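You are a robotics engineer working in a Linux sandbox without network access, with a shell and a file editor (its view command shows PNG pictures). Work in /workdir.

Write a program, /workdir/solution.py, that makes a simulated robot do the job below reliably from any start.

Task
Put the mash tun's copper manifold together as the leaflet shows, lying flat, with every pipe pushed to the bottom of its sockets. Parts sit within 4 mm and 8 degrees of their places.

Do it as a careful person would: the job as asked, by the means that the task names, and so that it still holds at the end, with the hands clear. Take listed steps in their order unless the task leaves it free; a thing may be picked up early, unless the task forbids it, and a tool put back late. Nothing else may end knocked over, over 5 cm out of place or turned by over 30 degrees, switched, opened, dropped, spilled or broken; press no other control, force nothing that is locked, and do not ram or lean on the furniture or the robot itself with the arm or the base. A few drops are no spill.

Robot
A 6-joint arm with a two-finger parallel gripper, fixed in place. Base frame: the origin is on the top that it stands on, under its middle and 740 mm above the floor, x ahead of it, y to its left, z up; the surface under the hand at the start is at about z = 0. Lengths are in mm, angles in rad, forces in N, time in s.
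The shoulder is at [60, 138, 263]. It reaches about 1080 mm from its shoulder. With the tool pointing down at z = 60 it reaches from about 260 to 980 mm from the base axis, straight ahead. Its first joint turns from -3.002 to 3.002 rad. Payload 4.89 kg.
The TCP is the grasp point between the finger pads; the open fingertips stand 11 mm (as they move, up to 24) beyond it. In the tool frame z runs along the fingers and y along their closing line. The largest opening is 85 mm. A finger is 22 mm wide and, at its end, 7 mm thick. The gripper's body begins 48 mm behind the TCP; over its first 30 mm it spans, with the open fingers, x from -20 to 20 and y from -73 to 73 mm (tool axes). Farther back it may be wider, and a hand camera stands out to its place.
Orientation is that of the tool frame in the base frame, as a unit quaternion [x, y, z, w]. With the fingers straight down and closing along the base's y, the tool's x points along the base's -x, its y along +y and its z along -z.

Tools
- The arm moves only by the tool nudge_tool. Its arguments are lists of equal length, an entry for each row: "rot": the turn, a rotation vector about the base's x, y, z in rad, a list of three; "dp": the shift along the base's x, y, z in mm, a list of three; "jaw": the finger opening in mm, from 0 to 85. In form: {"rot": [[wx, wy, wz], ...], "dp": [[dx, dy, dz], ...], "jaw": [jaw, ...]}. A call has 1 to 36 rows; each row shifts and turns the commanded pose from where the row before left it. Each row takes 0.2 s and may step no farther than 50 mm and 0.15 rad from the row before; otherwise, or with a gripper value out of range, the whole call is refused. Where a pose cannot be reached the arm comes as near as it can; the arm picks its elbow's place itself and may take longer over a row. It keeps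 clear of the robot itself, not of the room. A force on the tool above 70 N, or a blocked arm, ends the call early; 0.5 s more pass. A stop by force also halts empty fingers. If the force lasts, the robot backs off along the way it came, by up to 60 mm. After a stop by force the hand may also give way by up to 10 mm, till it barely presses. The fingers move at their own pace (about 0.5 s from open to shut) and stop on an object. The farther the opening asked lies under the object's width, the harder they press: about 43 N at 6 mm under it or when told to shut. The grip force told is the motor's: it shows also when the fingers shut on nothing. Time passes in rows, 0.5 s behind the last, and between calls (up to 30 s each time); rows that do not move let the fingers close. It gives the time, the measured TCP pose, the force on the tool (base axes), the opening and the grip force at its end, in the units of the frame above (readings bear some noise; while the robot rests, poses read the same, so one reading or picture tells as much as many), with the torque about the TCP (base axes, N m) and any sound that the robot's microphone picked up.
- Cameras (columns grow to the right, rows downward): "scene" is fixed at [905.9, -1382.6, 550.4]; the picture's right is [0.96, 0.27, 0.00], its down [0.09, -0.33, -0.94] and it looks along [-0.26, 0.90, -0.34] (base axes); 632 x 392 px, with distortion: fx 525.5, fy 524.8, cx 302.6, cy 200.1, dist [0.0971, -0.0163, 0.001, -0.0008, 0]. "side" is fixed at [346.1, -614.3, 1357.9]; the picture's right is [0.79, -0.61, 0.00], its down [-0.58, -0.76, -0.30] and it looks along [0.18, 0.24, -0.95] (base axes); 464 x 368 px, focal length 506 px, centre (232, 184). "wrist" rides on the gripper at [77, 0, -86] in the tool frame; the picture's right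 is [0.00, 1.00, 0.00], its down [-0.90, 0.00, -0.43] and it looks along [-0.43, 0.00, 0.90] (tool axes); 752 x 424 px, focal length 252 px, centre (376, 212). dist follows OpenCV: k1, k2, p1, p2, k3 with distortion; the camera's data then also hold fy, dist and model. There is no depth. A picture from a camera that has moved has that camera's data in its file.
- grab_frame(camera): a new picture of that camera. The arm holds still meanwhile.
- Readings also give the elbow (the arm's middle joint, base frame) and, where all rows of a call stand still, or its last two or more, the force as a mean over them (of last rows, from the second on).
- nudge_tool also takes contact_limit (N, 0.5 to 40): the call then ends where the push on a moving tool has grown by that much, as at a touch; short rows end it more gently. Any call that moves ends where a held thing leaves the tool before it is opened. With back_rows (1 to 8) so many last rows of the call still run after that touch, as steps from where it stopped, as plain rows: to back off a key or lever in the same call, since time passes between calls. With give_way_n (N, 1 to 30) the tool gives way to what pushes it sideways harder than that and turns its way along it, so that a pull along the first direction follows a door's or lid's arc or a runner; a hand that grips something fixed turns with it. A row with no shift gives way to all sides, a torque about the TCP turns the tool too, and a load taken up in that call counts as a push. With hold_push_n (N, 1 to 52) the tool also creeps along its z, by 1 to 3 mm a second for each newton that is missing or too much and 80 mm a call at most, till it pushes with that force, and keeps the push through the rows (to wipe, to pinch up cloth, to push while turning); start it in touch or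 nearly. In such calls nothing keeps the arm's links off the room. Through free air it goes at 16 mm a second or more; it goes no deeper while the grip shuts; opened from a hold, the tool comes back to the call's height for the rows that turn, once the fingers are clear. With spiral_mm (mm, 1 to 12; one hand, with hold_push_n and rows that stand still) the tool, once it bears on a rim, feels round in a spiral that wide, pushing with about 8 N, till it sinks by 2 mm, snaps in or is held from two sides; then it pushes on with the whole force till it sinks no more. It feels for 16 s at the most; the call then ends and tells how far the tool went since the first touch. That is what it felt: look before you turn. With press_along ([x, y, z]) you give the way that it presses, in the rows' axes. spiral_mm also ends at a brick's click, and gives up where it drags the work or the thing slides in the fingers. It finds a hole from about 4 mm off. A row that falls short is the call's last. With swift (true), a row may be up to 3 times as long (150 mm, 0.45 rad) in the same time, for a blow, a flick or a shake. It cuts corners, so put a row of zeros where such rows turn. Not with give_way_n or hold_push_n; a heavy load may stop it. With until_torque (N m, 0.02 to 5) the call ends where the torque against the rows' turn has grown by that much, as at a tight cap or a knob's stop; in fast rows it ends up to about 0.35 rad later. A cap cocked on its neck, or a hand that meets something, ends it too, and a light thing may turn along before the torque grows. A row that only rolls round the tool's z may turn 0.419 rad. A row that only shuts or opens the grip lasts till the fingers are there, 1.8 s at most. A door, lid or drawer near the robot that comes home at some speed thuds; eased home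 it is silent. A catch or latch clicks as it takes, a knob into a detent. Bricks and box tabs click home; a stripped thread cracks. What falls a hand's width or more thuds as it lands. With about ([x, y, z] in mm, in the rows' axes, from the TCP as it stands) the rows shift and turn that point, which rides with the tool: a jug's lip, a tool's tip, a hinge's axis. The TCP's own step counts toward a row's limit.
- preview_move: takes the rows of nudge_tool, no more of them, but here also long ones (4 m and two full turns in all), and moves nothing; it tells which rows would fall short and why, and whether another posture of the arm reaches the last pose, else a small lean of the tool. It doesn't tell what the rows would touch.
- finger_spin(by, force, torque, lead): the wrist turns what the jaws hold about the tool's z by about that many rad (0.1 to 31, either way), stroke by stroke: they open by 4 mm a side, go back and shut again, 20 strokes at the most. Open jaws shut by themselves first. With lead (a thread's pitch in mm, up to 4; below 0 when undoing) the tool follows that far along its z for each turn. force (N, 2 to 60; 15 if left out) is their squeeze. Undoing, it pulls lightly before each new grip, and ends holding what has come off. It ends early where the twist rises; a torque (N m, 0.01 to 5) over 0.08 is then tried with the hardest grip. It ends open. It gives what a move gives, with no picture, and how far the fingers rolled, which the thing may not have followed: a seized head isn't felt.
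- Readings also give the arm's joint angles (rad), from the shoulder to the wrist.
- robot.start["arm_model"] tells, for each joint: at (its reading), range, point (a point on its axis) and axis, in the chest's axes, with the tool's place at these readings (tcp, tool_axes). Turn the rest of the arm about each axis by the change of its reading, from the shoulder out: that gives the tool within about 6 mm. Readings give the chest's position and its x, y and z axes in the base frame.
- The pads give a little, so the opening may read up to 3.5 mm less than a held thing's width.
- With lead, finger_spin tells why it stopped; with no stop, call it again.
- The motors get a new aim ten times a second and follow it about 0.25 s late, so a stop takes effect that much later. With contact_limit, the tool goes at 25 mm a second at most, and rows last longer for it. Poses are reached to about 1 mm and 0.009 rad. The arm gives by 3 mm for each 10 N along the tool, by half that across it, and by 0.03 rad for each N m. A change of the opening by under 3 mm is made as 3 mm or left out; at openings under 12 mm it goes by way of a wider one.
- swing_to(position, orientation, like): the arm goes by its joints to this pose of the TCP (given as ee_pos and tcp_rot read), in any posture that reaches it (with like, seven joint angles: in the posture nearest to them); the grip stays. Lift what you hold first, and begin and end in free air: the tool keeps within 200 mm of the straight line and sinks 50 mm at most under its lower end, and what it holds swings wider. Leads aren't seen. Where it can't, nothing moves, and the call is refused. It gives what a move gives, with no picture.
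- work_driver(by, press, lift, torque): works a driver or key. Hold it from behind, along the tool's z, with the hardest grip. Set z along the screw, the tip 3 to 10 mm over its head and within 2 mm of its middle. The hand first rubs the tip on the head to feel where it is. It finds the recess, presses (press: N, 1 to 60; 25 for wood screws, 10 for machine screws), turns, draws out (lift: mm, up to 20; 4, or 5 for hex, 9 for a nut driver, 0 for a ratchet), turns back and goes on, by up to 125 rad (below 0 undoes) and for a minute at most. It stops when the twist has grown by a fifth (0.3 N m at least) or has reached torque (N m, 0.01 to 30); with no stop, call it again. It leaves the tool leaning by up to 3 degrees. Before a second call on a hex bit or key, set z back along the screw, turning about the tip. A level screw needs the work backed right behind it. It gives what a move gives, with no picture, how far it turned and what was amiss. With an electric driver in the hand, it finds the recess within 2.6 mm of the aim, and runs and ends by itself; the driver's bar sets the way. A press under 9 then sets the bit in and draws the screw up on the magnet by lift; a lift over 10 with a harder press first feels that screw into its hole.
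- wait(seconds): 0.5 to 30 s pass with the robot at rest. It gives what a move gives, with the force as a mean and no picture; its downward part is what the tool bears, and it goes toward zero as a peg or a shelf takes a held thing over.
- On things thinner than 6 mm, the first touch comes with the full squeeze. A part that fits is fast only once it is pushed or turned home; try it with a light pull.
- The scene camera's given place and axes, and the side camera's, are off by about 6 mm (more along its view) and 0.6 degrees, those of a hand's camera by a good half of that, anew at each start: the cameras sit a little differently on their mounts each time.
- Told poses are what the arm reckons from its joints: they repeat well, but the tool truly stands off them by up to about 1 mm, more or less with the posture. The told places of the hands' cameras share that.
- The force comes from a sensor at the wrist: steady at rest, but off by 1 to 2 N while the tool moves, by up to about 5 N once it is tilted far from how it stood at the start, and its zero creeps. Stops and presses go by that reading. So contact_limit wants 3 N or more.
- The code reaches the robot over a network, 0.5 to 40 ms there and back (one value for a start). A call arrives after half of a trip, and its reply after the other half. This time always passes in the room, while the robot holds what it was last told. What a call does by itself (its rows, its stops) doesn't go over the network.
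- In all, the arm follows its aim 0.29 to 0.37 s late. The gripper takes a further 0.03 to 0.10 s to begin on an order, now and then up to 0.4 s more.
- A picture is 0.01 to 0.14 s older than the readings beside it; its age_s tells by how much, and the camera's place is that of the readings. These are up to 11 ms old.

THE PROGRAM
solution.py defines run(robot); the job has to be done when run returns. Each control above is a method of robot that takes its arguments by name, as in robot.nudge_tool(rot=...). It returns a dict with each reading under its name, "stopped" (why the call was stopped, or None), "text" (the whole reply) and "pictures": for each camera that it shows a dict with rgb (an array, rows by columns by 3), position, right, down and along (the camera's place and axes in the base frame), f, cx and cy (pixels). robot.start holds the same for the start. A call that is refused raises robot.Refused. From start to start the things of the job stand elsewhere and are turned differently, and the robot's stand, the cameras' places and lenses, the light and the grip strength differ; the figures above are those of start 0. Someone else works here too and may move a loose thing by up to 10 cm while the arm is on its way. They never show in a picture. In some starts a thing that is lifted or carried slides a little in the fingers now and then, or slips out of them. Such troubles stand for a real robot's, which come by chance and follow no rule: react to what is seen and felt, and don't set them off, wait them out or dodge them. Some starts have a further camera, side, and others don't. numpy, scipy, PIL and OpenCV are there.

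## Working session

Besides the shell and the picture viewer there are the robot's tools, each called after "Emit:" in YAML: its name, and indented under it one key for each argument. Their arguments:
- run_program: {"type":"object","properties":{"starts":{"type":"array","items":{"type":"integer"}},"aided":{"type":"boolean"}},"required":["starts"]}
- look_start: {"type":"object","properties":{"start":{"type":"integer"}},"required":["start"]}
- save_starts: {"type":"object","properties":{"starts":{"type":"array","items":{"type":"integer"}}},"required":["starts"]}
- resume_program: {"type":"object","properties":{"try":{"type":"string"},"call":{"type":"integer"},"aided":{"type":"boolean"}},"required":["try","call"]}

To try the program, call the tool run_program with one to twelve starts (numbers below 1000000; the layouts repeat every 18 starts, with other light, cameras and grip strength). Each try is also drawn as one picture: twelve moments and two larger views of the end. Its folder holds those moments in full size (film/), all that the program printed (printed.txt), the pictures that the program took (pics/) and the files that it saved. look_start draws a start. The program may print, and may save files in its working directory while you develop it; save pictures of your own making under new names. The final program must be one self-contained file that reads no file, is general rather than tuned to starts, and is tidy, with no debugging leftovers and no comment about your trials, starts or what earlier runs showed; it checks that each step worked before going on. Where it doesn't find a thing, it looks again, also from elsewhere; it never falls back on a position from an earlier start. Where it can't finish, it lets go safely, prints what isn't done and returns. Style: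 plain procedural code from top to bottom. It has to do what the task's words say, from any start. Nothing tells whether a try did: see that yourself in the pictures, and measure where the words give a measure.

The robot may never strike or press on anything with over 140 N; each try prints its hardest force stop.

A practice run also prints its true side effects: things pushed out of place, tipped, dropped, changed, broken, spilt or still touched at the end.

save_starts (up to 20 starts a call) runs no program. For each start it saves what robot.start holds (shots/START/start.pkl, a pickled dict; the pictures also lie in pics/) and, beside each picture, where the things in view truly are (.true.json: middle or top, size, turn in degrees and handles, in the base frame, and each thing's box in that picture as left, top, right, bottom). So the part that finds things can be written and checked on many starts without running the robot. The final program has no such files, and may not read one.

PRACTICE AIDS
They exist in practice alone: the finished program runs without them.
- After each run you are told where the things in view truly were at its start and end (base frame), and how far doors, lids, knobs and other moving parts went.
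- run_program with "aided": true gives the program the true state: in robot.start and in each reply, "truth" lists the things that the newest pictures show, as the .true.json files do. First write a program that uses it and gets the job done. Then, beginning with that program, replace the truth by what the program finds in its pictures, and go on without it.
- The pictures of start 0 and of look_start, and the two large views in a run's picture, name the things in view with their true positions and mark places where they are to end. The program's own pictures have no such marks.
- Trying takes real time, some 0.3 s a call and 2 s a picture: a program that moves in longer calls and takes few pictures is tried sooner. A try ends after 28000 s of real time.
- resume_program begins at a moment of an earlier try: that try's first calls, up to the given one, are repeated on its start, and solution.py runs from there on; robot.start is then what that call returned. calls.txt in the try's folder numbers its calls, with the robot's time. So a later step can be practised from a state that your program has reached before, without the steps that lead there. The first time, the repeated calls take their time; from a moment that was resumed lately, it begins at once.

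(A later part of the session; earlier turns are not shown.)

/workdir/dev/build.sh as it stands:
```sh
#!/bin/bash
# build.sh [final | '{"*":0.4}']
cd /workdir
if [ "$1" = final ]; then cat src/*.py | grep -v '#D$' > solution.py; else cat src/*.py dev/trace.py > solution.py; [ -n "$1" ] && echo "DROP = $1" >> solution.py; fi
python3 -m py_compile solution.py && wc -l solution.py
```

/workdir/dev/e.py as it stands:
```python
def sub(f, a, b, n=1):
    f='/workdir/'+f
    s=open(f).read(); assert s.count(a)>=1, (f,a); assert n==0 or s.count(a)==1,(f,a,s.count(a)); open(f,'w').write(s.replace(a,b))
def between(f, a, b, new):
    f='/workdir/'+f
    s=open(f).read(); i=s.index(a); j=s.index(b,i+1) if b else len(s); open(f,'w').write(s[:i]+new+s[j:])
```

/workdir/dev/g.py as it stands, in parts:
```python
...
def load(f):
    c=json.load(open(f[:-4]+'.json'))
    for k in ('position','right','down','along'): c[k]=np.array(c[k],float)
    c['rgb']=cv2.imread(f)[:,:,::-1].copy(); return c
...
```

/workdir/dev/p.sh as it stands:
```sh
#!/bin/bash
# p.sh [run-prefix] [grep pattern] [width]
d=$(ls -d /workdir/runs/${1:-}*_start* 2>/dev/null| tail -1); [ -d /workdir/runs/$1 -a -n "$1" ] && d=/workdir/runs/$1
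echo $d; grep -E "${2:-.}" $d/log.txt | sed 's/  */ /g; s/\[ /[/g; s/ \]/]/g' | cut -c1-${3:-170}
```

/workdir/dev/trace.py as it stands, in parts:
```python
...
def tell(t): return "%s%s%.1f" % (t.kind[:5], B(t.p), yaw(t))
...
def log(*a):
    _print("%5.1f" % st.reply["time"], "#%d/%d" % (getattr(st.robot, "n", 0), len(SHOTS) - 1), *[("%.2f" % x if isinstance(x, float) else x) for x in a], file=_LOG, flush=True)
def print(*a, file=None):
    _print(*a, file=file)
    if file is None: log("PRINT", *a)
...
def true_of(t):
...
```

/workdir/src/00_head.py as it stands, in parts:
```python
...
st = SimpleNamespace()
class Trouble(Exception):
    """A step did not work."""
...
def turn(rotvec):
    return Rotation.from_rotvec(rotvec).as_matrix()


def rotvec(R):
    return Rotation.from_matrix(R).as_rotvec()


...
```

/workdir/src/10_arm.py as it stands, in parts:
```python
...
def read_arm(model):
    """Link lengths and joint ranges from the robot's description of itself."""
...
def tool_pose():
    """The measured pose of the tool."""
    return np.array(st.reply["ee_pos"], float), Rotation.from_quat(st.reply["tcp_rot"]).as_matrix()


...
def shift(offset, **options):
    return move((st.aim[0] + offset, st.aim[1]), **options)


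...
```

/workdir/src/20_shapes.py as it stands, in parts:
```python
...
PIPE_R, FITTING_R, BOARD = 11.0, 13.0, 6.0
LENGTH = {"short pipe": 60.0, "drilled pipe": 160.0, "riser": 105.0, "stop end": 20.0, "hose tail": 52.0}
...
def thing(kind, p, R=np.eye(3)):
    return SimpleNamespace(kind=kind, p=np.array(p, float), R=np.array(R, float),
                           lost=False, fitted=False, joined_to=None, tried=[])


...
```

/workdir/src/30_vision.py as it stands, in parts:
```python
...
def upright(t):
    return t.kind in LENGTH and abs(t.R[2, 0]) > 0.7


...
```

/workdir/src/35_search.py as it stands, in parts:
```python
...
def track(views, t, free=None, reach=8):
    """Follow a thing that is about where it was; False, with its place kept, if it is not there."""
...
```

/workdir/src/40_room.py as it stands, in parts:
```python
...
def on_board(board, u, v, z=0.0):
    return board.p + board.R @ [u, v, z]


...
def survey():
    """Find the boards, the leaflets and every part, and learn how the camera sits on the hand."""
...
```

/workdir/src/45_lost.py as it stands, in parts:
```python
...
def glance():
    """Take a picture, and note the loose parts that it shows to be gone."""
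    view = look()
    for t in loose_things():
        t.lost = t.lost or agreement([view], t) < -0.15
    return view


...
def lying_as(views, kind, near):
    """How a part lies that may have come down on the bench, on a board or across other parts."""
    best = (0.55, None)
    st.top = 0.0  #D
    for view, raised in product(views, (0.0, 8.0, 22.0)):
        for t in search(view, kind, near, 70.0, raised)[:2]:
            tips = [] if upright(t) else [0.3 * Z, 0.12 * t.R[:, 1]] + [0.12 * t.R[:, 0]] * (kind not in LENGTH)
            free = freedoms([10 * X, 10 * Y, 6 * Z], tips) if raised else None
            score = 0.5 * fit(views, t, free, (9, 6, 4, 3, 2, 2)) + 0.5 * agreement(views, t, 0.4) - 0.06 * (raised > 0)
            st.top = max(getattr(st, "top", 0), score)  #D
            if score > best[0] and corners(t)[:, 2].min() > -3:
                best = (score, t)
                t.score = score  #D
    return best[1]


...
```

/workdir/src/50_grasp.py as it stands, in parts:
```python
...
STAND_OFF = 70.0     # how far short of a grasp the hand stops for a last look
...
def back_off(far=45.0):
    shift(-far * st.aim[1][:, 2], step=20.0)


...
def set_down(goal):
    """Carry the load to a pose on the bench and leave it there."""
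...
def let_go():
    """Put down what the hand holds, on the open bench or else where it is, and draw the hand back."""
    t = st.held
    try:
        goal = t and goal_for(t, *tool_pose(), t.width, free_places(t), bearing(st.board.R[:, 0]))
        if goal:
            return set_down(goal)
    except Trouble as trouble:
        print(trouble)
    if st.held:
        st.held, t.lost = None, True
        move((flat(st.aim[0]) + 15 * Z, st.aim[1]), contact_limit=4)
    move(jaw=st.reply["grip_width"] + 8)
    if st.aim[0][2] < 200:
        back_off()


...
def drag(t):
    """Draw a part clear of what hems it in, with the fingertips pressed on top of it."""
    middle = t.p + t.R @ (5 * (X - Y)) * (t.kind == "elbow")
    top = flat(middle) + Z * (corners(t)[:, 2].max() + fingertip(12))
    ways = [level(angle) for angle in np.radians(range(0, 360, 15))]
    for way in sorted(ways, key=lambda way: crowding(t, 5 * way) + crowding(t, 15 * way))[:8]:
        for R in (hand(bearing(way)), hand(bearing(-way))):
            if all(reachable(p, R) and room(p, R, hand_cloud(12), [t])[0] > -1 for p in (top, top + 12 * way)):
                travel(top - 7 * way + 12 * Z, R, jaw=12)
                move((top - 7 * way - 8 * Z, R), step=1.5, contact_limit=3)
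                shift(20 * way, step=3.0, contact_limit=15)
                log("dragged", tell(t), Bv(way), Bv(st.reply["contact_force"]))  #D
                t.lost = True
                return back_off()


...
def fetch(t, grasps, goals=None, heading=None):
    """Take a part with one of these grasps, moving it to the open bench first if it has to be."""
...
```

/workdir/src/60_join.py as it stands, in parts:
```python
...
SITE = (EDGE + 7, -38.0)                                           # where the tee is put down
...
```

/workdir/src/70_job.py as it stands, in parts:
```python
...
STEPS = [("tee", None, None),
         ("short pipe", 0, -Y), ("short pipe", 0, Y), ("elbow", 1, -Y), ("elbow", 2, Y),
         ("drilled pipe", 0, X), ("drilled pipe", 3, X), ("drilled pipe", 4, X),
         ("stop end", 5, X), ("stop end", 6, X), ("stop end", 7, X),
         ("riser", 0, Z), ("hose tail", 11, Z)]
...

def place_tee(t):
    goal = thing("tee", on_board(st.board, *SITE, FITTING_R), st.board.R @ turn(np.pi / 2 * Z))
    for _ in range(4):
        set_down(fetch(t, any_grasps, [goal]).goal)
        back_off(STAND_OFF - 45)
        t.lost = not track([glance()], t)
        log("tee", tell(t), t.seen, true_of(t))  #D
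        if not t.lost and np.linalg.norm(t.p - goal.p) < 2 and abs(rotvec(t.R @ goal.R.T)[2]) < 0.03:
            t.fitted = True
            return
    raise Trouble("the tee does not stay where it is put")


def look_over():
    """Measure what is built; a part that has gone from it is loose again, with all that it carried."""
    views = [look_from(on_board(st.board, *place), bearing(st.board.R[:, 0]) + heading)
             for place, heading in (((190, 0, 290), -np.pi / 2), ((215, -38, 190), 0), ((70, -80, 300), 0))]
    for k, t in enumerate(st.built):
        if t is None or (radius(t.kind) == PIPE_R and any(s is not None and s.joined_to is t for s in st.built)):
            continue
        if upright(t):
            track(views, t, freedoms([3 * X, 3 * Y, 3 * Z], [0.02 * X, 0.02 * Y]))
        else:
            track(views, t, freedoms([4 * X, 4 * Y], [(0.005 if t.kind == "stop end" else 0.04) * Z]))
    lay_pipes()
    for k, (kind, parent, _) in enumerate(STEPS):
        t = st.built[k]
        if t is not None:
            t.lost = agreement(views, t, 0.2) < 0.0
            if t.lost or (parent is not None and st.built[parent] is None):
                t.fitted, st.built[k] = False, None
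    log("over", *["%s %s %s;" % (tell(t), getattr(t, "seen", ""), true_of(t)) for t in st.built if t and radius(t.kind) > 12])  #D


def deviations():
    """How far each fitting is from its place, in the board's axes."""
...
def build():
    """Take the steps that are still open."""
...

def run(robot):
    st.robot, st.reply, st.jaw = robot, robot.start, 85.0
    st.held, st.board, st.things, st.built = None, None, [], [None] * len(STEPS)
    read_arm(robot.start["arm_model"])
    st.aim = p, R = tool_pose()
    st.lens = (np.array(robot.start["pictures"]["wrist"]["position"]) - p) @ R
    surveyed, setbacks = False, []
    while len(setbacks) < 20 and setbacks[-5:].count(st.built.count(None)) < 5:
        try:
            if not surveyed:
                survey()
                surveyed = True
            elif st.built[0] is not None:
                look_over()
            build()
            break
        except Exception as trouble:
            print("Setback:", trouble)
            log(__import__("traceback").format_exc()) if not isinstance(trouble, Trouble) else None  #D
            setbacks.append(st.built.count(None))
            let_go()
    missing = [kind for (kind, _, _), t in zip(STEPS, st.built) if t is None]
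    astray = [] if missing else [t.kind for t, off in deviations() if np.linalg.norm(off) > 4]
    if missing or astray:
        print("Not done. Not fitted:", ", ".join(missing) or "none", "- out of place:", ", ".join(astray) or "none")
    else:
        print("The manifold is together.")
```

```bash
cd /workdir && dev/p.sh 023_start3 "DROP|found|ruled|missed|deviat|pressed|will not|dragged|poked|see stop" 150; dev/p.sh 023_start12 "DROP|found|ruled|missed|deviat|stop.*pressed|will not|dragged|poked|stopped on|lowered" 150
```

```text
/workdir/runs/023_start3
 34.2 #22/7 DROP tee [164.4 -24.4 90.1] v [0. 0. 0.]
 43.6 #31/10 found again tee[172.3 -22.9 13.]20.9 z/pitch 13.0 0 score 0.85 true[172.4 -23.2 13.5] y21 t0
170.8 #139/32 DROP elbow [137.6 61.9 55.2] v [-55.2 36.9 0.]
200.5 #154/38 found again elbow[152.2 47.7 13.]-29.3 z/pitch 13.0 0 score 0.90 true[152.5 48.3 13.] y-29 t0
238.3 #184/44 DROP drilled pipe [137.5 -12. 89.5] v [54.8 -31.9 0.]
258.8 #199/50 found again drill[143.2 -29.4 24.5]140.6 z/pitch 24.5 11 score 0.88 true[142.9 -28.3 24.] y43 t100
287.5 #218/53 pressed 0.17 F [3.9 -0.9 -0.1] true[86.4 -39.6 13.5] y90 t0 true[178.3 -38.2 13.] y-89 t90
317.1 #240/56 pressed 0.06 F [6.2 -0.9 0.2] true[87.1 -125.2 13.] y89 t1 true[178.2 -124.5 14.] y-90 t90
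330.6 #250/57 DROP drilled pipe [136.5 31.9 70.] v [93.9 35. 0.]
352.6 #265/63 found again drill[144.4 11.3 25.8]-157.1 z/pitch 25.8 11 score 0.84 true[145.1 12. 26.] y117 t79
375.7 #284/66 pressed 0.42 F [2.4 -1. -0.3] true[87. 47.2 13.] y-0 t0 true[178.4 46.6 13.] y90 t90
381.5 #289/67 see stop [50.2 -120.8 19.]89.7 0.81/0.85/-0.1 true[50.3 -120.9 19.] y-0 t90 lean 0 cost 1.2
402.7 #302/69 see stop [200.4 -235.8 13.]-129.8 0.94/0.88/-0.2 true[201.5 -235.5 13.] y140 t90 lean 0 cost -2.6
408.9 #307/69 DROP stop end [211.9 -207.7 69.8] v [0. 0. 0.]
430.4 #322/75 found again stop [198.4 -238.7 13.]-129.4 z/pitch 13.0 0 score 0.87 true[198.7 -238.4 14.] y140 t90
434.0 #324/76 see stop [0.3 -120.2 19.]90.0 0.94/0.96/-0.1 true[0.8 -120.8 19.] y-0 t90 lean 0 cost -1.8
440.9 #329/76 DROP stop end [283.2 -38.3 70.1] v [117.6 34.4 0.]
462.9 #344/82 found again stop [295.4 -118.8 10.]45.0 z/pitch 10.0 -90 score 0.89 true[295.6 -118.9 10.] y69 t180
471.7 #346/83 see stop [294.8 -118.8 10.]45.0 1.00/0.83/-0.4 true[295.6 -118.9 10.] y69 t180 lean 40 cost 16.0
500.7 #359/85 see stop [-49.7 -120.3 19.]89.4 0.98/0.95/-0.3 true[-50.2 -120.8 19.] y-0 t90 lean 0 cost -2.3
507.6 #364/85 DROP stop end [60.8 -93.1 69.3] v [138.8 34.6 0.]
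526.2 #379/91 found again stop [10.2 -159.2 13.]114.6 z/pitch 13.0 0 score 0.69 true[10.6 -159. 13.] y-175 t16
529.6 #381/92 see stop [9. -158.2 13.]107.7 0.60/0.78/-0.0 true[10.6 -159. 13.] y-175 t16 lean 0 cost 2.3
548.8 #397/94 pressed 19.90 F [0.8 -0.2 1.] true[86.4 -39.6 13.5] y90 t0 true[271.6 -36.9 10.] y-101 t1
560.8 #410/96 pressed 19.95 F [0.4 -0.4 0.9] true[86.4 -39.6 13.5] y90 t0 true[272.3 -37.6 10.] y-101 t1
572.9 #423/98 pressed 19.12 F [1.6 -0.4 0.4] true[86.4 -39.6 13.5] y90 t0 true[272.3 -37.6 10.] y-101 t1
574.0 #424/98 PRINT Setback: the stop end will not go onto the drilled pipe
594.6 #439/103 see stop [51.3 -237.8 13.]-63.9 0.54/0.79/-0.1 true[50.9 -236.1 10.] y-169 t0 lean 0 cost -2.3
614.7 #455/105 pressed 20.02 F [-0.2 -0.4 0.3] true[86.4 -39.6 13.5] y90 t0 true[272.3 -37.6 11.] y76 t0
627.0 #468/107 pressed 19.66 F [0.2 -1.2 -0.6] true[86.4 -39.6 13.5] y90 t0 true[272.3 -37.6 11.] y76 t0
639.1 #481/109 pressed 19.59 F [0.4 -0.6 -0.1] true[86.4 -39.6 13.5] y90 t0 true[272.3 -37.6 11.] y76 t0
640.1 #482/109 PRINT Setback: the stop end will not go onto the drilled pipe
/workdir/runs/023_start12
 35.0 #22/7 DROP elbow [180. -122. 54.6] v [18.5 -184.5 0.]
 45.2 #31/10 found again elbow[157.7 -57.2 13.]-168.3 z/pitch 13.0 0 score 0.91 true[157.5 -58.5 13.] y-168 t0
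 70.3 #50/13 DROP tee [255.3 -131. 89.8] v [-135.2 78.1 0.]
 81.5 #59/16 found again tee[326.9 -179. 13.]29.0 z/pitch 13.0 0 score 0.86 true[326.4 -179.6 13.5] y29 t0
109.7 #80/20 DROP short pipe [155.3 -94.4 55.4] v [-128.1 -53.7 0.]
129.0 #95/26 found again short[201.1 -65.4 11.]119.0 z/pitch 11.0 0 score 0.93 true[201.2 -66. 11.] y29 t90
178.5 #140/35 DROP short pipe [334. 58.9 55.6] v [-127.6 -6.2 0.]
204.9 #157/42 found again short[383.9 63.2 16.2]-179.3 z/pitch 16.2 0 score 0.86 true[383.6 62.6 17.] y91 t90
273.6 #212/53 DROP elbow [575. -46.7 70.3] v [0. 0. 66.]
296.2 #229/60 found again elbow[585.8 -48.7 13.]87.3 z/pitch 13.0 0 score 0.93 true[585.5 -50.2 13.] y88 t0
361.6 #273/68 DROP drilled pipe [180.8 -34.4 44.3] v [0. 0. -75.]
384.8 #288/74 found again drill[215.8 -83.1 11.]179.9 z/pitch 11.0 0 score 0.95 true[216. -83.7 11.] y90 t90
392.7 #293/75 missed 0.73 12.80
401.5 #303/79 found again drill[241.7 -144.3 11.]67.7 z/pitch 11.0 0 score 0.94 true[241.5 -144.5 11.] y158 t90
466.0 #345/85 DROP drilled pipe [-13.1 11.6 89.9] v [94.1 -65.2 0.]
487.0 #362/92 found again drill[-49.3 2.9 16.9]89.9 z/pitch 16.9 -0 score 0.87 true[-49.1 1.9 17.] y-0 t90
551.6 #413/99 DROP stop end [200.2 -235.6 46.5] v [0. 0. -59.3]
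558.4 #414/99 PRINT Setback: the arm was stopped on its way
587.7 #434/104 DROP stop end [118. -84.8 70.] v [117.9 36.4 0.]
606.9 #449/110 found again stop [48.8 -103.8 19.3]98.6 z/pitch 19.3 1 score 0.90 true[48.4 -105.6 19.] y9 t90
664.9 #491/116 DROP stop end [171.9 -118.4 70.2] v [138.3 0.9 0.]
686.1 #506/122 found again stop [195.3 -146.4 13.]148.1 z/pitch 13.0 0 score 0.88 true[194.8 -147.4 13.] y-122 t90
704.9 #511/123 dragged stop [196. -144. 13.]149.8 [-0. -1. 0.] [-0.1 -0.4 0.]
712.9 #518/126 found again stop [196.3 -146.4 13.]148.4 z/pitch 13.0 0 score 0.86 true[196.2 -147.4 13.] y-122 t90
731.9 #523/127 dragged stop [197. -144.7 13.]148.5 [-0. -1. 0.] [0.4 -0.2 0.6]
739.8 #530/130 found again stop [197.1 -146.4 13.]148.3 z/pitch 13.0 0 score 0.89 true[196.2 -147.4 13.] y-122 t90
758.6 #535/131 dragged stop [197.4 -144.3 13.]152.0 [-0. -1. 0.] [1. -0.4 0.7]
766.6 #542/134 found again stop [197.3 -146.2 13.]148.6 z/pitch 13.0 0 score 0.90 true[196.2 -147.4 13.] y-122 t90
785.5 #547/135 dragged stop [197.2 -145. 13.]149.7 [-0. -1. 0.] [0.1 -0.3 0.]
793.7 #554/138 found again stop [196.8 -153.1 13.]148.0 z/pitch 13.0 0 score 0.90 true[196.2 -154.4 13.] y-19 t90
863.5 #612/147 PRINT Setback: the stop end will not go onto the drilled pipe
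944.4 #675/160 deviations [0.5 -0. 0.] [0. -0.5 0.] [0.3 0.9 0.] [0.9 0.3 0.] [0.7 -1.2 0.] [0.5 0. 0.] 0
954.2 #682/161 DROP riser [323.6 6.8 145.8] v [-212.8 -70.1 11.9]
978.5 #698/167 deviations [0.2 0. 0.] [-0.1 -0.6 0.] [0.2 1. 0.] [0.9 0.3 0.] [0.7 -1.1 0.] [0.4 0.2 0.] 0
986.5 #707/172 found again riser[614. -82.1 11.]68.8 z/pitch 11.0 0 score 0.95 true[614.1 -83.1 11.] y159 t90
1028.0 #731/176 lowered gap -0.86 F [0.4 -0.8 1.7] riser[86.3 -34.4 76.6]110.1
1041.4 #741/177 DROP hose tail [234.8 -112.6 140.2] v [-205.6 53.6 53.3]
1062.5 #758/184 found again hose [369.2 -140.5 12.3]173.1 z/pitch 12.3 11 score 0.79 true[369.5 -141. 12.] y65 t102
1121.0 #795/190 lowered gap 2.01 F [0.4 -0.5 1.3] hose [86.2 -34.5 138.7]-177.1
1131.6 #804/193 deviations [0.4 0. 0.] [0.3 -0.8 0.] [0.3 0.8 0.] [0.9 0.2 0.] [0.7 -1.4 0.] [0.3 -0.3 0.] [0.4 -0.5 0.2] 0
```

```bash
cd /workdir && cat > tmp/ed.py <<'E'
exec(open('/workdir/dev/e.py').read())
f='src/50_grasp.py'
sub(f,'''                shift(20 * way, step=3.0, contact_limit=15)
''','''                shift(-2.5 * Z)
                shift(20 * way, step=3.0, contact_limit=15)
''')
sub(f,'''        if goal:
            return set_down(goal)
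''','''        if goal:
            return set_down(goal)
''')
sub('src/45_lost.py','''            tips = [] if upright(t) else [0.3 * Z, 0.12 * t.R[:, 1]] + [0.12 * t.R[:, 0]] * (kind not in LENGTH)
''','''            tips = [0.12 * t.R[:, 1], 0.2 * t.R[:, 2]] + [0.12 * t.R[:, 0]] * (kind not in LENGTH)
''')
f='src/70_job.py'
between(f,'def place_tee(t):','def look_over():','''def place_tee(t):
    """Lay the tee beside the board, with its run along the board's edge."""
    goal = thing("tee", on_board(st.board, *SITE, FITTING_R), st.board.R @ turn(np.pi / 2 * Z))
    for _ in range(5):
        if not t.lost and np.linalg.norm(t.p - goal.p) < 2.5 and abs(rotvec(t.R @ goal.R.T)[2]) < 0.04:
            t.fitted = True
            return
        set_down(fetch(t, any_grasps, [goal]).goal)
        back_off(STAND_OFF - 45)
        t.lost = not track([glance()], t)
        log("tee", tell(t), t.seen, true_of(t))  #D
    raise Trouble("the tee does not stay where it is put")


''')
between(f,'def run(robot):',None,'''def take_stock():
    """After a setback, free the hand and trust no place that has not been seen again."""
    held = st.held
    let_go()
    if held is not None:
        held.lost = True
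    if st.built[1] is not None:
        look_over()
    elif st.built[0] is not None:
        tee, st.built[0] = st.built[0], None
        tee.fitted, tee.lost = False, True


def run(robot):
    st.robot, st.reply, st.jaw = robot, robot.start, 85.0
    st.held, st.board, st.things, st.built = None, None, [], [None] * len(STEPS)
    read_arm(robot.start["arm_model"])
    st.aim = p, R = tool_pose()
    st.lens = (np.array(robot.start["pictures"]["wrist"]["position"]) - p) @ R
    surveyed, setbacks = False, []
    while len(setbacks) < 30 and setbacks.count(st.built.count(None)) < 8:
        try:
            if setbacks:
                take_stock()
            if not surveyed:
                survey()
                surveyed = True
            build()
            break
        except Exception as trouble:
            print("Setback:", trouble)
            log(__import__("traceback").format_exc()) if not isinstance(trouble, Trouble) else None  #D
            setbacks.append(st.built.count(None))
    else:
        let_go()
    missing = [kind for (kind, _, _), t in zip(STEPS, st.built) if t is None]
    astray = [] if missing else [t.kind for t, off in deviations() if np.linalg.norm(off) > 4]
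    if missing or astray:
        print("Not done. Not fitted:", ", ".join(missing) or "none", "- out of place:", ", ".join(astray) or "none")
    else:
        print("The manifold is together.")

''')
E
python3 tmp/ed.py; dev/build.sh; cat > tmp/t17.py <<'E'
import pickle,glob,numpy as np,sys,re
for d in sorted(glob.glob('/workdir/runs/0*_start*')):
    if int(d.split('/')[-1][:3])<int(sys.argv[1]): continue
    try: D=pickle.load(open(d+'/log.pkl','rb'))
    except: continue
    S=[s for s in D['shots'] if s.get('truth')]
    if not S: continue
    if d==sorted(glob.glob('/workdir/runs/0*_start*'))[-1]: print(S[0]['truth'][0])
    N={'four-way tee':'tee','riser pipe':'riser'}; seen=set()
    for k,s in enumerate(S[8:],8):
        for x in s['truth']:
            kind=N.get(x['name'],x['name']); c=np.array(x['centre'])
            M=[t for t in s['things'] if t[0]==kind]
            if not M or kind=='leaflet' or any(t[3] for t in M): continue
            e=min(np.linalg.norm((t[1]-c)[:2]) for t in M)
            key=(kind,tuple((c/10).round()))
            if e>22 and key not in seen: seen.add(key); print(d[-12:],k,'%.0f s'%s['time'],kind,'moved %.0f'%e,'hand dist %.0f z %.0f jaw %.0f'%(np.linalg.norm((s['pose'][0]-c)[:2]),s['pose'][0][2],s['jaw']))
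E
python3 tmp/t17.py 13
```

```text
1659 solution.py
s/014_start8 32 226 s elbow moved 85 hand dist 94 z 96 jaw 54
s/016_start8 8 36 s tee moved 50 hand dist 49 z 122 jaw 37
/023_start12 76 396 s drilled pipe moved 67 hand dist 87 z 98 jaw 33
{'name': 'four-way tee', 'centre': [587.0, -218.0, 22.0], 'size': [60.0, 43.0, 43.0], 'yaw': -27.0, 'tilt': 0, 'foot_top_z': [0.0, 43.0]}
```

```bash
cd /workdir && cat > dev/score.py <<'E'
# score.py RUNPREFIX : compares the last aided truth with the ideal manifold, lists troubles
import pickle,glob,numpy as np,sys,re
def score(T):
    tee=[x for x in T if x['name']=='four-way tee']
    if not tee: return 'no tee'
    U=np.array([1,-1,0])/2**.5; V=np.array([1,1,0])/2**.5; Z=np.array([0,0,1.])
    o=np.array(tee[0]['centre'],float)-8.5*U-8.5*Z
    ideal={'short pipe':[(0,42,0),(0,-42,0)],'elbow':[(8.5,75.5,0),(8.5,-75.5,0)],'drilled pipe':[(92,v,0) for v in(-84,0,84)],'stop end':[(164,v,0) for v in(-84,0,84)],'riser pipe':[(0,0,64.5)],'hose tail':[(0,0,125)]}
    worst=(0,)
    for k,L in ideal.items():
        for q in L:
            E=[np.array([(np.array(x['centre'])-o)@a for a in (U,V,Z)])-q for x in T if x['name']==k]
            e=min(E,key=np.linalg.norm) if E else np.array([99.,0,0])
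            worst=max(worst,(np.linalg.norm(e),k,tuple(e.round(1).tolist())))
    return 'worst %.1f %s %s tee yaw %s'%(*worst,tee[0]['yaw'])
if __name__=='__main__':
  for d in sorted(glob.glob('/workdir/runs/%s*_start*'%sys.argv[1])):
    try: D=pickle.load(open(d+'/log.pkl','rb'))
    except Exception as e: print(d,e); continue
    L=open(d+'/log.txt').read()
    T={}
    for s in D['shots'][-3:]:
        for x in s.get('truth') or []: T[(x['name'],tuple(x['centre']))]=x
    n=int(d.split('start')[-1])
    print(d.split('/')[-1],'L%d'%(n%18),'%.0fs'%D['shots'][-1]['time'],score(list(T.values())),{k:L.count(k) for k in('SLIP','missed','stroke','dragged','poked','ruled','Setback','Traceback','Not done') if k in L},
          'retries',len(re.findall('push gap',L))-8,len(re.findall('pressed',L))-6,len(re.findall('lowered',L))-2)
E
python3 dev/score.py 02
```

```text
020_start9 L9 616s worst 1.0 elbow (-0.0, 0.9, -0.5) tee yaw 45.0 {'stroke': 3, 'ruled': 2, 'Setback': 1} retries 0 0 0
021_start1 L1 365s worst 307.0 hose tail (114.6, -261.6, -112.5) tee yaw 45.0 {'stroke': 3} retries 0 -3 -2
021_start17 L17 670s worst 725.0 riser pipe (658.3, -296.3, -67.0) tee yaw 45.0 {'SLIP': 3, 'stroke': 2, 'Setback': 7, 'Not done': 1} retries 1 0 -2
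021_start4 L4 451s worst 1.8 drilled pipe (-0.8, -1.6, -0.5) tee yaw 45.0 {} retries 0 0 0
022_start3 L3 195s worst 417.2 riser pipe (404.5, 100.4, -19.0) tee yaw 45.0 {'SLIP': 2, 'Setback': 6, 'Not done': 1} retries -8 -6 -2
022_start6 L6 1128s worst 4.8 stop end (0.1, 4.8, -0.5) tee yaw 45.0 {'SLIP': 10, 'stroke': 4, 'Setback': 11, 'Not done': 1} retries 2 3 0
023_start12 L12 1132s worst 1.8 drilled pipe (-0.8, -1.6, -0.5) tee yaw 45.0 {'SLIP': 11, 'missed': 1, 'dragged': 4, 'Setback': 13} retries 1 3 0
023_start3 L3 644s worst 423.9 riser pipe (410.8, 102.5, -19.0) tee yaw 45.0 {'SLIP': 7, 'Setback': 9, 'Not done': 1} retries 0 3 -2
```

Emit:
run_program:
  starts: [19,20,23,25,28,34]
  aided: true

```text
start 19: the program ran to its end; ended at 608 s after 382 calls; force stops 0; side effects: none; picture: runs/024_start19/film.png
truly, at the start (base frame, mm): four-way tee middle [607.0, -222.0, 22.0], turned 142.0 degrees; drilled pipe middle [521.0, -37.0, 17.0], turned -45.0 degrees; stop end middle [435.0, -123.0, 19.0], turned -45.0 degrees; drilled pipe middle [556.0, -72.0, 17.0], turned -45.0 degrees; stop end middle [470.0, -159.0, 19.0], turned -45.0 degrees; drilled pipe middle [591.0, -108.0, 17.0], turned -45.0 degrees; stop end middle [506.0, -194.0, 19.0], turned -45.0 degrees; short pipe middle [852.0, -350.0, 17.0], turned 45.0 degrees; elbow middle [1059.0, -273.0, 13.0], turned -26.0 degrees; short pipe middle [887.0, -315.0, 17.0], turned 45.0 degrees; elbow middle [898.0, -528.0, 13.0], turned -150.0 degrees; riser pipe middle [952.0, -380.0, 59.0], turned -45.0 degrees; hose tail middle [606.0, -359.0, 26.0], turned -10.0 degrees
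truly, at the end (base frame, mm): four-way tee middle [603.0, -173.0, 22.0], turned 45.0 degrees; drilled pipe middle [521.0, -37.0, 17.0], turned -45.0 degrees; stop end middle [435.0, -123.0, 19.0], turned -45.0 degrees; drilled pipe middle [556.0, -72.0, 17.0], turned -45.0 degrees; stop end middle [470.0, -159.0, 19.0], turned -45.0 degrees; drilled pipe middle [591.0, -108.0, 17.0], turned -45.0 degrees; stop end middle [506.0, -194.0, 19.0], turned -45.0 degrees; short pipe middle [566.0, -197.0, 12.0], turned 124.0 degrees; elbow middle [527.0, -293.0, 21.0], turned 165.0 degrees; short pipe middle [627.0, -137.0, 12.0], turned -77.0 degrees; elbow middle [898.0, -528.0, 13.0], turned -150.0 degrees; riser pipe middle [671.0, -522.0, 53.0], turned -83.0 degrees; hose tail middle [606.0, -359.0, 26.0], turned -10.0 degrees; thumb nut middle [983.0, -573.0, 7.0], turned -45.0 degrees; scorched impeller middle [1061.0, -537.0, 14.0], turned -45.0 degrees; thumb nut middle [1018.0, -608.0, 7.0], turned -45.0 degrees
Setback: the elbow slipped out of the fingers
Setback: the elbow is not to be seen
Setback: the elbow is not to be seen
Setback: the elbow is not to be seen
Setback: the elbow is not to be seen
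Setback: the elbow is not to be seen
Setback: the elbow is not to be seen
Setback: the elbow is not to be seen
Not done. Not fitted: elbow, elbow, drilled pipe, drilled pipe, drilled pipe, stop end, stop end, stop end, riser, hose tail - out of place: none

start 20: the program ran to its end; ended at 596 s after 402 calls; force stops 0; side effects: none; picture: runs/024_start20/film.png
truly, at the start (base frame, mm): four-way tee middle [669.0, -424.0, 22.0], turned 45.0 degrees; drilled pipe middle [415.0, 69.0, 17.0], turned -45.0 degrees; stop end middle [329.0, -17.0, 19.0], turned -45.0 degrees; drilled pipe middle [450.0, 34.0, 17.0], turned -45.0 degrees; stop end middle [364.0, -53.0, 19.0], turned -45.0 degrees; drilled pipe middle [485.0, -1.0, 17.0], turned -45.0 degrees; stop end middle [400.0, -88.0, 19.0], turned -45.0 degrees; short pipe middle [746.0, -244.0, 17.0], turned 45.0 degrees; elbow middle [533.0, -70.0, 13.0], turned 109.0 degrees; short pipe middle [781.0, -209.0, 17.0], turned 45.0 degrees; elbow middle [635.0, -211.0, 13.0], turned 129.0 degrees; riser pipe middle [846.0, -274.0, 59.0], turned -45.0 degrees; hose tail middle [846.0, -374.0, 26.0], turned -113.0 degrees
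truly, at the end (base frame, mm): four-way tee middle [501.0, -59.0, 22.0], turned 34.0 degrees; drilled pipe middle [415.0, 69.0, 17.0], turned -45.0 degrees; stop end middle [329.0, -17.0, 19.0], turned -45.0 degrees; drilled pipe middle [450.0, 34.0, 17.0], turned -45.0 degrees; stop end middle [364.0, -53.0, 19.0], turned -45.0 degrees; drilled pipe middle [485.0, -1.0, 17.0], turned -45.0 degrees; stop end middle [400.0, -88.0, 19.0], turned -45.0 degrees; short pipe middle [319.0, -314.0, 12.0], turned 146.0 degrees; elbow middle [416.0, -269.0, 13.0], turned -166.0 degrees; short pipe middle [533.0, -28.0, 12.0], turned -96.0 degrees; elbow middle [336.0, -284.0, 22.0], turned -121.0 degrees; riser pipe middle [846.0, -274.0, 59.0], turned -45.0 degrees; hose tail middle [846.0, -374.0, 26.0], turned -113.0 degrees; thumb nut middle [877.0, -467.0, 7.0], turned -45.0 degrees; scorched impeller middle [955.0, -431.0, 14.0], turned -45.0 degrees; thumb nut middle [912.0, -502.0, 7.0], turned -45.0 degrees
Setback: the short pipe is not where it was
Setback: the tee is not where it was
Setback: the elbow is not to be seen
Setback: the elbow is not to be seen
Setback: the elbow is not to be seen
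Setback: the elbow is not to be seen
Setback: the elbow is not to be seen
Setback: the elbow is not to be seen
Setback: the elbow is not to be seen
Setback: the elbow is not to be seen
Not done. Not fitted: tee, short pipe, elbow, elbow, drilled pipe, drilled pipe, drilled pipe, stop end, stop end, stop end, riser, hose tail - out of place: none

start 23: the program ran to its end; ended at 844 s after 577 calls; force stops 0; side effects: none; picture: runs/024_start23/film.png
truly, at the start (base frame, mm): four-way tee middle [470.0, -362.0, 22.0], turned -50.0 degrees; drilled pipe middle [485.0, -1.0, 17.0], turned -45.0 degrees; stop end middle [400.0, -88.0, 19.0], turned -45.0 degrees; drilled pipe middle [521.0, -37.0, 17.0], turned -45.0 degrees; stop end middle [435.0, -123.0, 19.0], turned -45.0 degrees; drilled pipe middle [556.0, -72.0, 17.0], turned -45.0 degrees; stop end middle [470.0, -159.0, 19.0], turned -45.0 degrees; short pipe middle [816.0, -315.0, 17.0], turned 45.0 degrees; elbow middle [960.0, -393.0, 13.0], turned 41.0 degrees; short pipe middle [852.0, -280.0, 17.0], turned 45.0 degrees; elbow middle [549.0, -205.0, 13.0], turned 46.0 degrees; riser pipe middle [916.0, -345.0, 59.0], turned -45.0 degrees; hose tail middle [671.0, -356.0, 26.0], turned 158.0 degrees; leaflet middle [839.0, -41.0, 133.0], turned -44.0 degrees; grist tray middle [345.0, 27.0, 20.0], turned -45.0 degrees
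truly, at the end (base frame, mm): four-way tee middle [564.0, -131.0, 22.0], turned 45.0 degrees; drilled pipe middle [446.0, -285.0, 12.0], turned 40.0 degrees; stop end middle [612.0, -300.0, 13.0], turned 45.0 degrees; drilled pipe middle [562.0, -249.0, 13.0], turned -135.0 degrees; stop end middle [492.0, -341.0, 13.0], turned 40.0 degrees; drilled pipe middle [623.0, -191.0, 13.0], turned -136.0 degrees; stop end middle [674.0, -242.0, 13.0], turned 45.0 degrees; short pipe middle [527.0, -154.0, 13.0], turned -47.0 degrees; elbow middle [617.0, -75.0, 13.0], turned -44.0 degrees; short pipe middle [587.0, -94.0, 13.0], turned 137.0 degrees; elbow middle [509.0, -183.0, 13.0], turned 45.0 degrees; riser pipe middle [769.0, -513.0, 11.0], turned -6.0 degrees; hose tail middle [671.0, -356.0, 26.0], turned 158.0 degrees; crush plate middle [159.0, 145.0, 32.0], turned -45.0 degrees; thumb nut middle [18.0, 336.0, 7.0], turned -45.0 degrees; bearing cap middle [97.0, 426.0, 6.0], turned -45.0 degrees
Setback: the short pipe slipped out of the fingers
Setback: the elbow slipped out of the fingers
Setback: the riser slipped out of the fingers
Setback: the elbow slipped out of the fingers
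Setback: the drilled pipe slipped out of the fingers
Setback: the drilled pipe is not where it was
Setback: the drilled pipe is not where it was
Setback: the stop end is not to be seen
Setback: the stop end is not to be seen
Setback: the stop end is not to be seen
Setback: the arm was stopped on its way
Setback: the arm was stopped on its way
Setback: the arm was stopped on its way
Setback: the arm was stopped on its way
Not done. Not fitted: drilled pipe, stop end, riser, hose tail - out of place: none

start 25: the program ran to its end; ended at 680 s after 452 calls; force stops 12, the hardest at 95 N; side effects: none; picture: runs/024_start25/film.png
truly, at the start (base frame, mm): four-way tee middle [430.0, -241.0, 22.0], turned -146.0 degrees; drilled pipe middle [521.0, -37.0, 17.0], turned -45.0 degrees; stop end middle [435.0, -123.0, 19.0], turned -45.0 degrees; drilled pipe middle [556.0, -72.0, 17.0], turned -45.0 degrees; stop end middle [470.0, -159.0, 19.0], turned -45.0 degrees; drilled pipe middle [591.0, -108.0, 17.0], turned -45.0 degrees; stop end middle [506.0, -194.0, 19.0], turned -45.0 degrees; short pipe middle [852.0, -350.0, 17.0], turned 45.0 degrees; elbow middle [984.0, -488.0, 13.0], turned -84.0 degrees; short pipe middle [887.0, -315.0, 17.0], turned 45.0 degrees; elbow middle [746.0, -259.0, 13.0], turned -60.0 degrees; riser pipe middle [952.0, -380.0, 59.0], turned -45.0 degrees; hose tail middle [811.0, -506.0, 26.0], turned -78.0 degrees
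truly, at the end (base frame, mm): four-way tee middle [608.0, -168.0, 22.0], turned 28.0 degrees; drilled pipe middle [521.0, -37.0, 17.0], turned -45.0 degrees; stop end middle [435.0, -123.0, 19.0], turned -45.0 degrees; drilled pipe middle [556.0, -72.0, 17.0], turned -45.0 degrees; stop end middle [470.0, -159.0, 19.0], turned -45.0 degrees; drilled pipe middle [591.0, -108.0, 17.0], turned -45.0 degrees; stop end middle [506.0, -194.0, 19.0], turned -45.0 degrees; short pipe middle [533.0, -380.0, 12.0], turned 154.0 degrees; elbow middle [984.0, -488.0, 13.0], turned -84.0 degrees; short pipe middle [644.0, -140.0, 12.0], turned 120.0 degrees; elbow middle [546.0, -349.0, 22.0], turned -112.0 degrees; riser pipe middle [952.0, -380.0, 59.0], turned -45.0 degrees; hose tail middle [811.0, -506.0, 26.0], turned -78.0 degrees; thumb nut middle [983.0, -573.0, 7.0], turned -45.0 degrees; scorched impeller middle [1061.0, -537.0, 14.0], turned -45.0 degrees; thumb nut middle [1018.0, -608.0, 7.0], turned -45.0 degrees
Setback: the short pipe is not where it was
Setback: the tee is not where it was
Setback: the elbow is not to be seen
Setback: the elbow is not to be seen
Setback: the elbow is not to be seen
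Setback: the elbow is not to be seen
Setback: the elbow is not to be seen
Setback: the elbow is not to be seen
Setback: the elbow is not to be seen
Setback: the elbow is not to be seen
Not done. Not fitted: tee, short pipe, elbow, elbow, drilled pipe, drilled pipe, drilled pipe, stop end, stop end, stop end, riser, hose tail - out of place: none

start 28: the program ran to its end; ended at 482 s after 351 calls; force stops 0; side effects: none; picture: runs/024_start28/film.png
truly, at the start (base frame, mm): four-way tee middle [777.0, -439.0, 22.0], turned 13.0 degrees; drilled pipe middle [485.0, -72.0, 17.0], turned -45.0 degrees; stop end middle [400.0, -159.0, 19.0], turned -45.0 degrees; drilled pipe middle [521.0, -108.0, 17.0], turned -45.0 degrees; stop end middle [435.0, -194.0, 19.0], turned -45.0 degrees; drilled pipe middle [556.0, -143.0, 17.0], turned -45.0 degrees; stop end middle [470.0, -230.0, 19.0], turned -45.0 degrees; short pipe middle [816.0, -386.0, 17.0], turned 45.0 degrees; elbow middle [592.0, -349.0, 13.0], turned 52.0 degrees; short pipe middle [852.0, -350.0, 17.0], turned 45.0 degrees; elbow middle [946.0, -527.0, 13.0], turned 6.0 degrees; riser pipe middle [916.0, -416.0, 59.0], turned -45.0 degrees; hose tail middle [674.0, -467.0, 26.0], turned 36.0 degrees; fluted roller middle [379.0, 110.0, 23.0], turned -135.0 degrees; grist tray middle [345.0, -44.0, 20.0], turned -45.0 degrees; crank middle [277.0, 27.0, 11.0], turned 45.0 degrees
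truly, at the end (base frame, mm): four-way tee middle [564.0, -199.0, 22.0], turned 45.0 degrees; drilled pipe middle [683.0, -198.0, 13.0], turned 45.0 degrees; stop end middle [735.0, -248.0, 13.0], turned 45.0 degrees; drilled pipe middle [563.0, -318.0, 13.0], turned -135.0 degrees; stop end middle [615.0, -369.0, 13.0], turned 45.0 degrees; drilled pipe middle [623.0, -258.0, 13.0], turned 45.0 degrees; stop end middle [674.0, -310.0, 13.0], turned 45.0 degrees; short pipe middle [528.0, -223.0, 13.0], turned -45.0 degrees; elbow middle [510.0, -253.0, 13.0], turned 45.0 degrees; short pipe middle [588.0, -163.0, 13.0], turned -45.0 degrees; elbow middle [618.0, -145.0, 13.0], turned -44.0 degrees; riser pipe middle [558.0, -193.0, 78.0], turned -90.0 degrees; hose tail middle [558.0, -193.0, 138.0], turned 21.0 degrees; leaflet middle [808.0, -121.0, 133.0], turned -45.0 degrees; grist tray middle [345.0, -44.0, 20.0], turned -45.0 degrees
The manifold is together.

start 34: the program ran to its end; ended at 656 s after 480 calls; force stops 0; side effects: none; picture: runs/024_start34/film.png
truly, at the start (base frame, mm): four-way tee middle [574.0, -237.0, 22.0], turned -131.0 degrees; drilled pipe middle [485.0, -72.0, 17.0], turned -45.0 degrees; stop end middle [400.0, -159.0, 19.0], turned -45.0 degrees; drilled pipe middle [521.0, -108.0, 17.0], turned -45.0 degrees; stop end middle [435.0, -194.0, 19.0], turned -45.0 degrees; drilled pipe middle [556.0, -143.0, 17.0], turned -45.0 degrees; stop end middle [470.0, -230.0, 19.0], turned -45.0 degrees; short pipe middle [816.0, -386.0, 17.0], turned 45.0 degrees; elbow middle [641.0, -345.0, 13.0], turned -38.0 degrees; short pipe middle [852.0, -351.0, 17.0], turned 45.0 degrees; elbow middle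 [960.0, -466.0, 13.0], turned -108.0 degrees; riser pipe middle [916.0, -416.0, 59.0], turned -45.0 degrees; hose tail middle [643.0, -205.0, 26.0], turned -11.0 degrees
truly, at the end (base frame, mm): four-way tee middle [564.0, -199.0, 22.0], turned 45.0 degrees; drilled pipe middle [684.0, -197.0, 13.0], turned -135.0 degrees; stop end middle [735.0, -248.0, 13.0], turned -135.0 degrees; drilled pipe middle [563.0, -318.0, 13.0], turned 45.0 degrees; stop end middle [614.0, -369.0, 13.0], turned 45.0 degrees; drilled pipe middle [623.0, -258.0, 13.0], turned 45.0 degrees; stop end middle [674.0, -309.0, 13.0], turned 45.0 degrees; short pipe middle [529.0, -223.0, 13.0], turned 135.0 degrees; elbow middle [510.0, -253.0, 13.0], turned 45.0 degrees; short pipe middle [588.0, -163.0, 13.0], turned 133.0 degrees; elbow middle [618.0, -145.0, 13.0], turned -44.0 degrees; riser pipe middle [558.0, -192.0, 78.0], turned 30.0 degrees; hose tail middle [558.0, -193.0, 138.0], turned -85.0 degrees; leaflet middle [871.0, -147.0, 133.0], turned -39.0 degrees; grist tray middle [345.0, -44.0, 20.0], turned -45.0 degrees
Setback: the tee slipped out of the fingers
Setback: the drilled pipe slipped out of the fingers
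Setback: the stop end slipped out of the fingers
Setback: the stop end will not go onto the drilled pipe
The manifold is together.
```

```bash
cd /workdir; ls; wc -l src/*.py; ls runs 2>/dev/null | tail -20; cat dev/build.sh; cat dev/p.sh; cat dev/t.sh
```

```text
__pycache__
dev
pics
runs
shots
solution.py
src
start0
tmp
   76 src/00_head.py
  116 src/10_arm.py
  100 src/20_shapes.py
  184 src/30_vision.py
   95 src/35_search.py
   90 src/38_routes.py
  121 src/40_room.py
   81 src/45_lost.py
  378 src/50_grasp.py
  167 src/60_join.py
  176 src/70_job.py
 1584 total
014_start8
015_start8
016_start8
017_start1
018_start3
019_start17
020_start9
021_start1
021_start17
021_start4
022_start3
022_start6
023_start12
023_start3
024_start19
024_start20
024_start23
024_start25
024_start28
024_start34
#!/bin/bash
# build.sh [final | '{"*":0.4}']
cd /workdir
if [ "$1" = final ]; then cat src/*.py | grep -v '#D$' > solution.py; else cat src/*.py dev/trace.py > solution.py; [ -n "$1" ] && echo "DROP = $1" >> solution.py; fi
python3 -m py_compile solution.py && wc -l solution.py
#!/bin/bash
# p.sh [run-prefix] [grep pattern] [width]
d=$(ls -d /workdir/runs/${1:-}*_start* 2>/dev/null| tail -1); [ -d /workdir/runs/$1 -a -n "$1" ] && d=/workdir/runs/$1
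echo $d; grep -E "${2:-.}" $d/log.txt | sed 's/  */ /g; s/\[ /[/g; s/ \]/]/g' | cut -c1-${3:-170}
#!/bin/bash
d=$(ls -d /workdir/runs/*/ | sort | tail -1); [ -n "$3" ] && d=/workdir/runs/$3; awk -v a=$1 -v b=$2 '$1>=a && $1<=b' $d/trace.txt | tr -s ' ' | cut -c1-220
```

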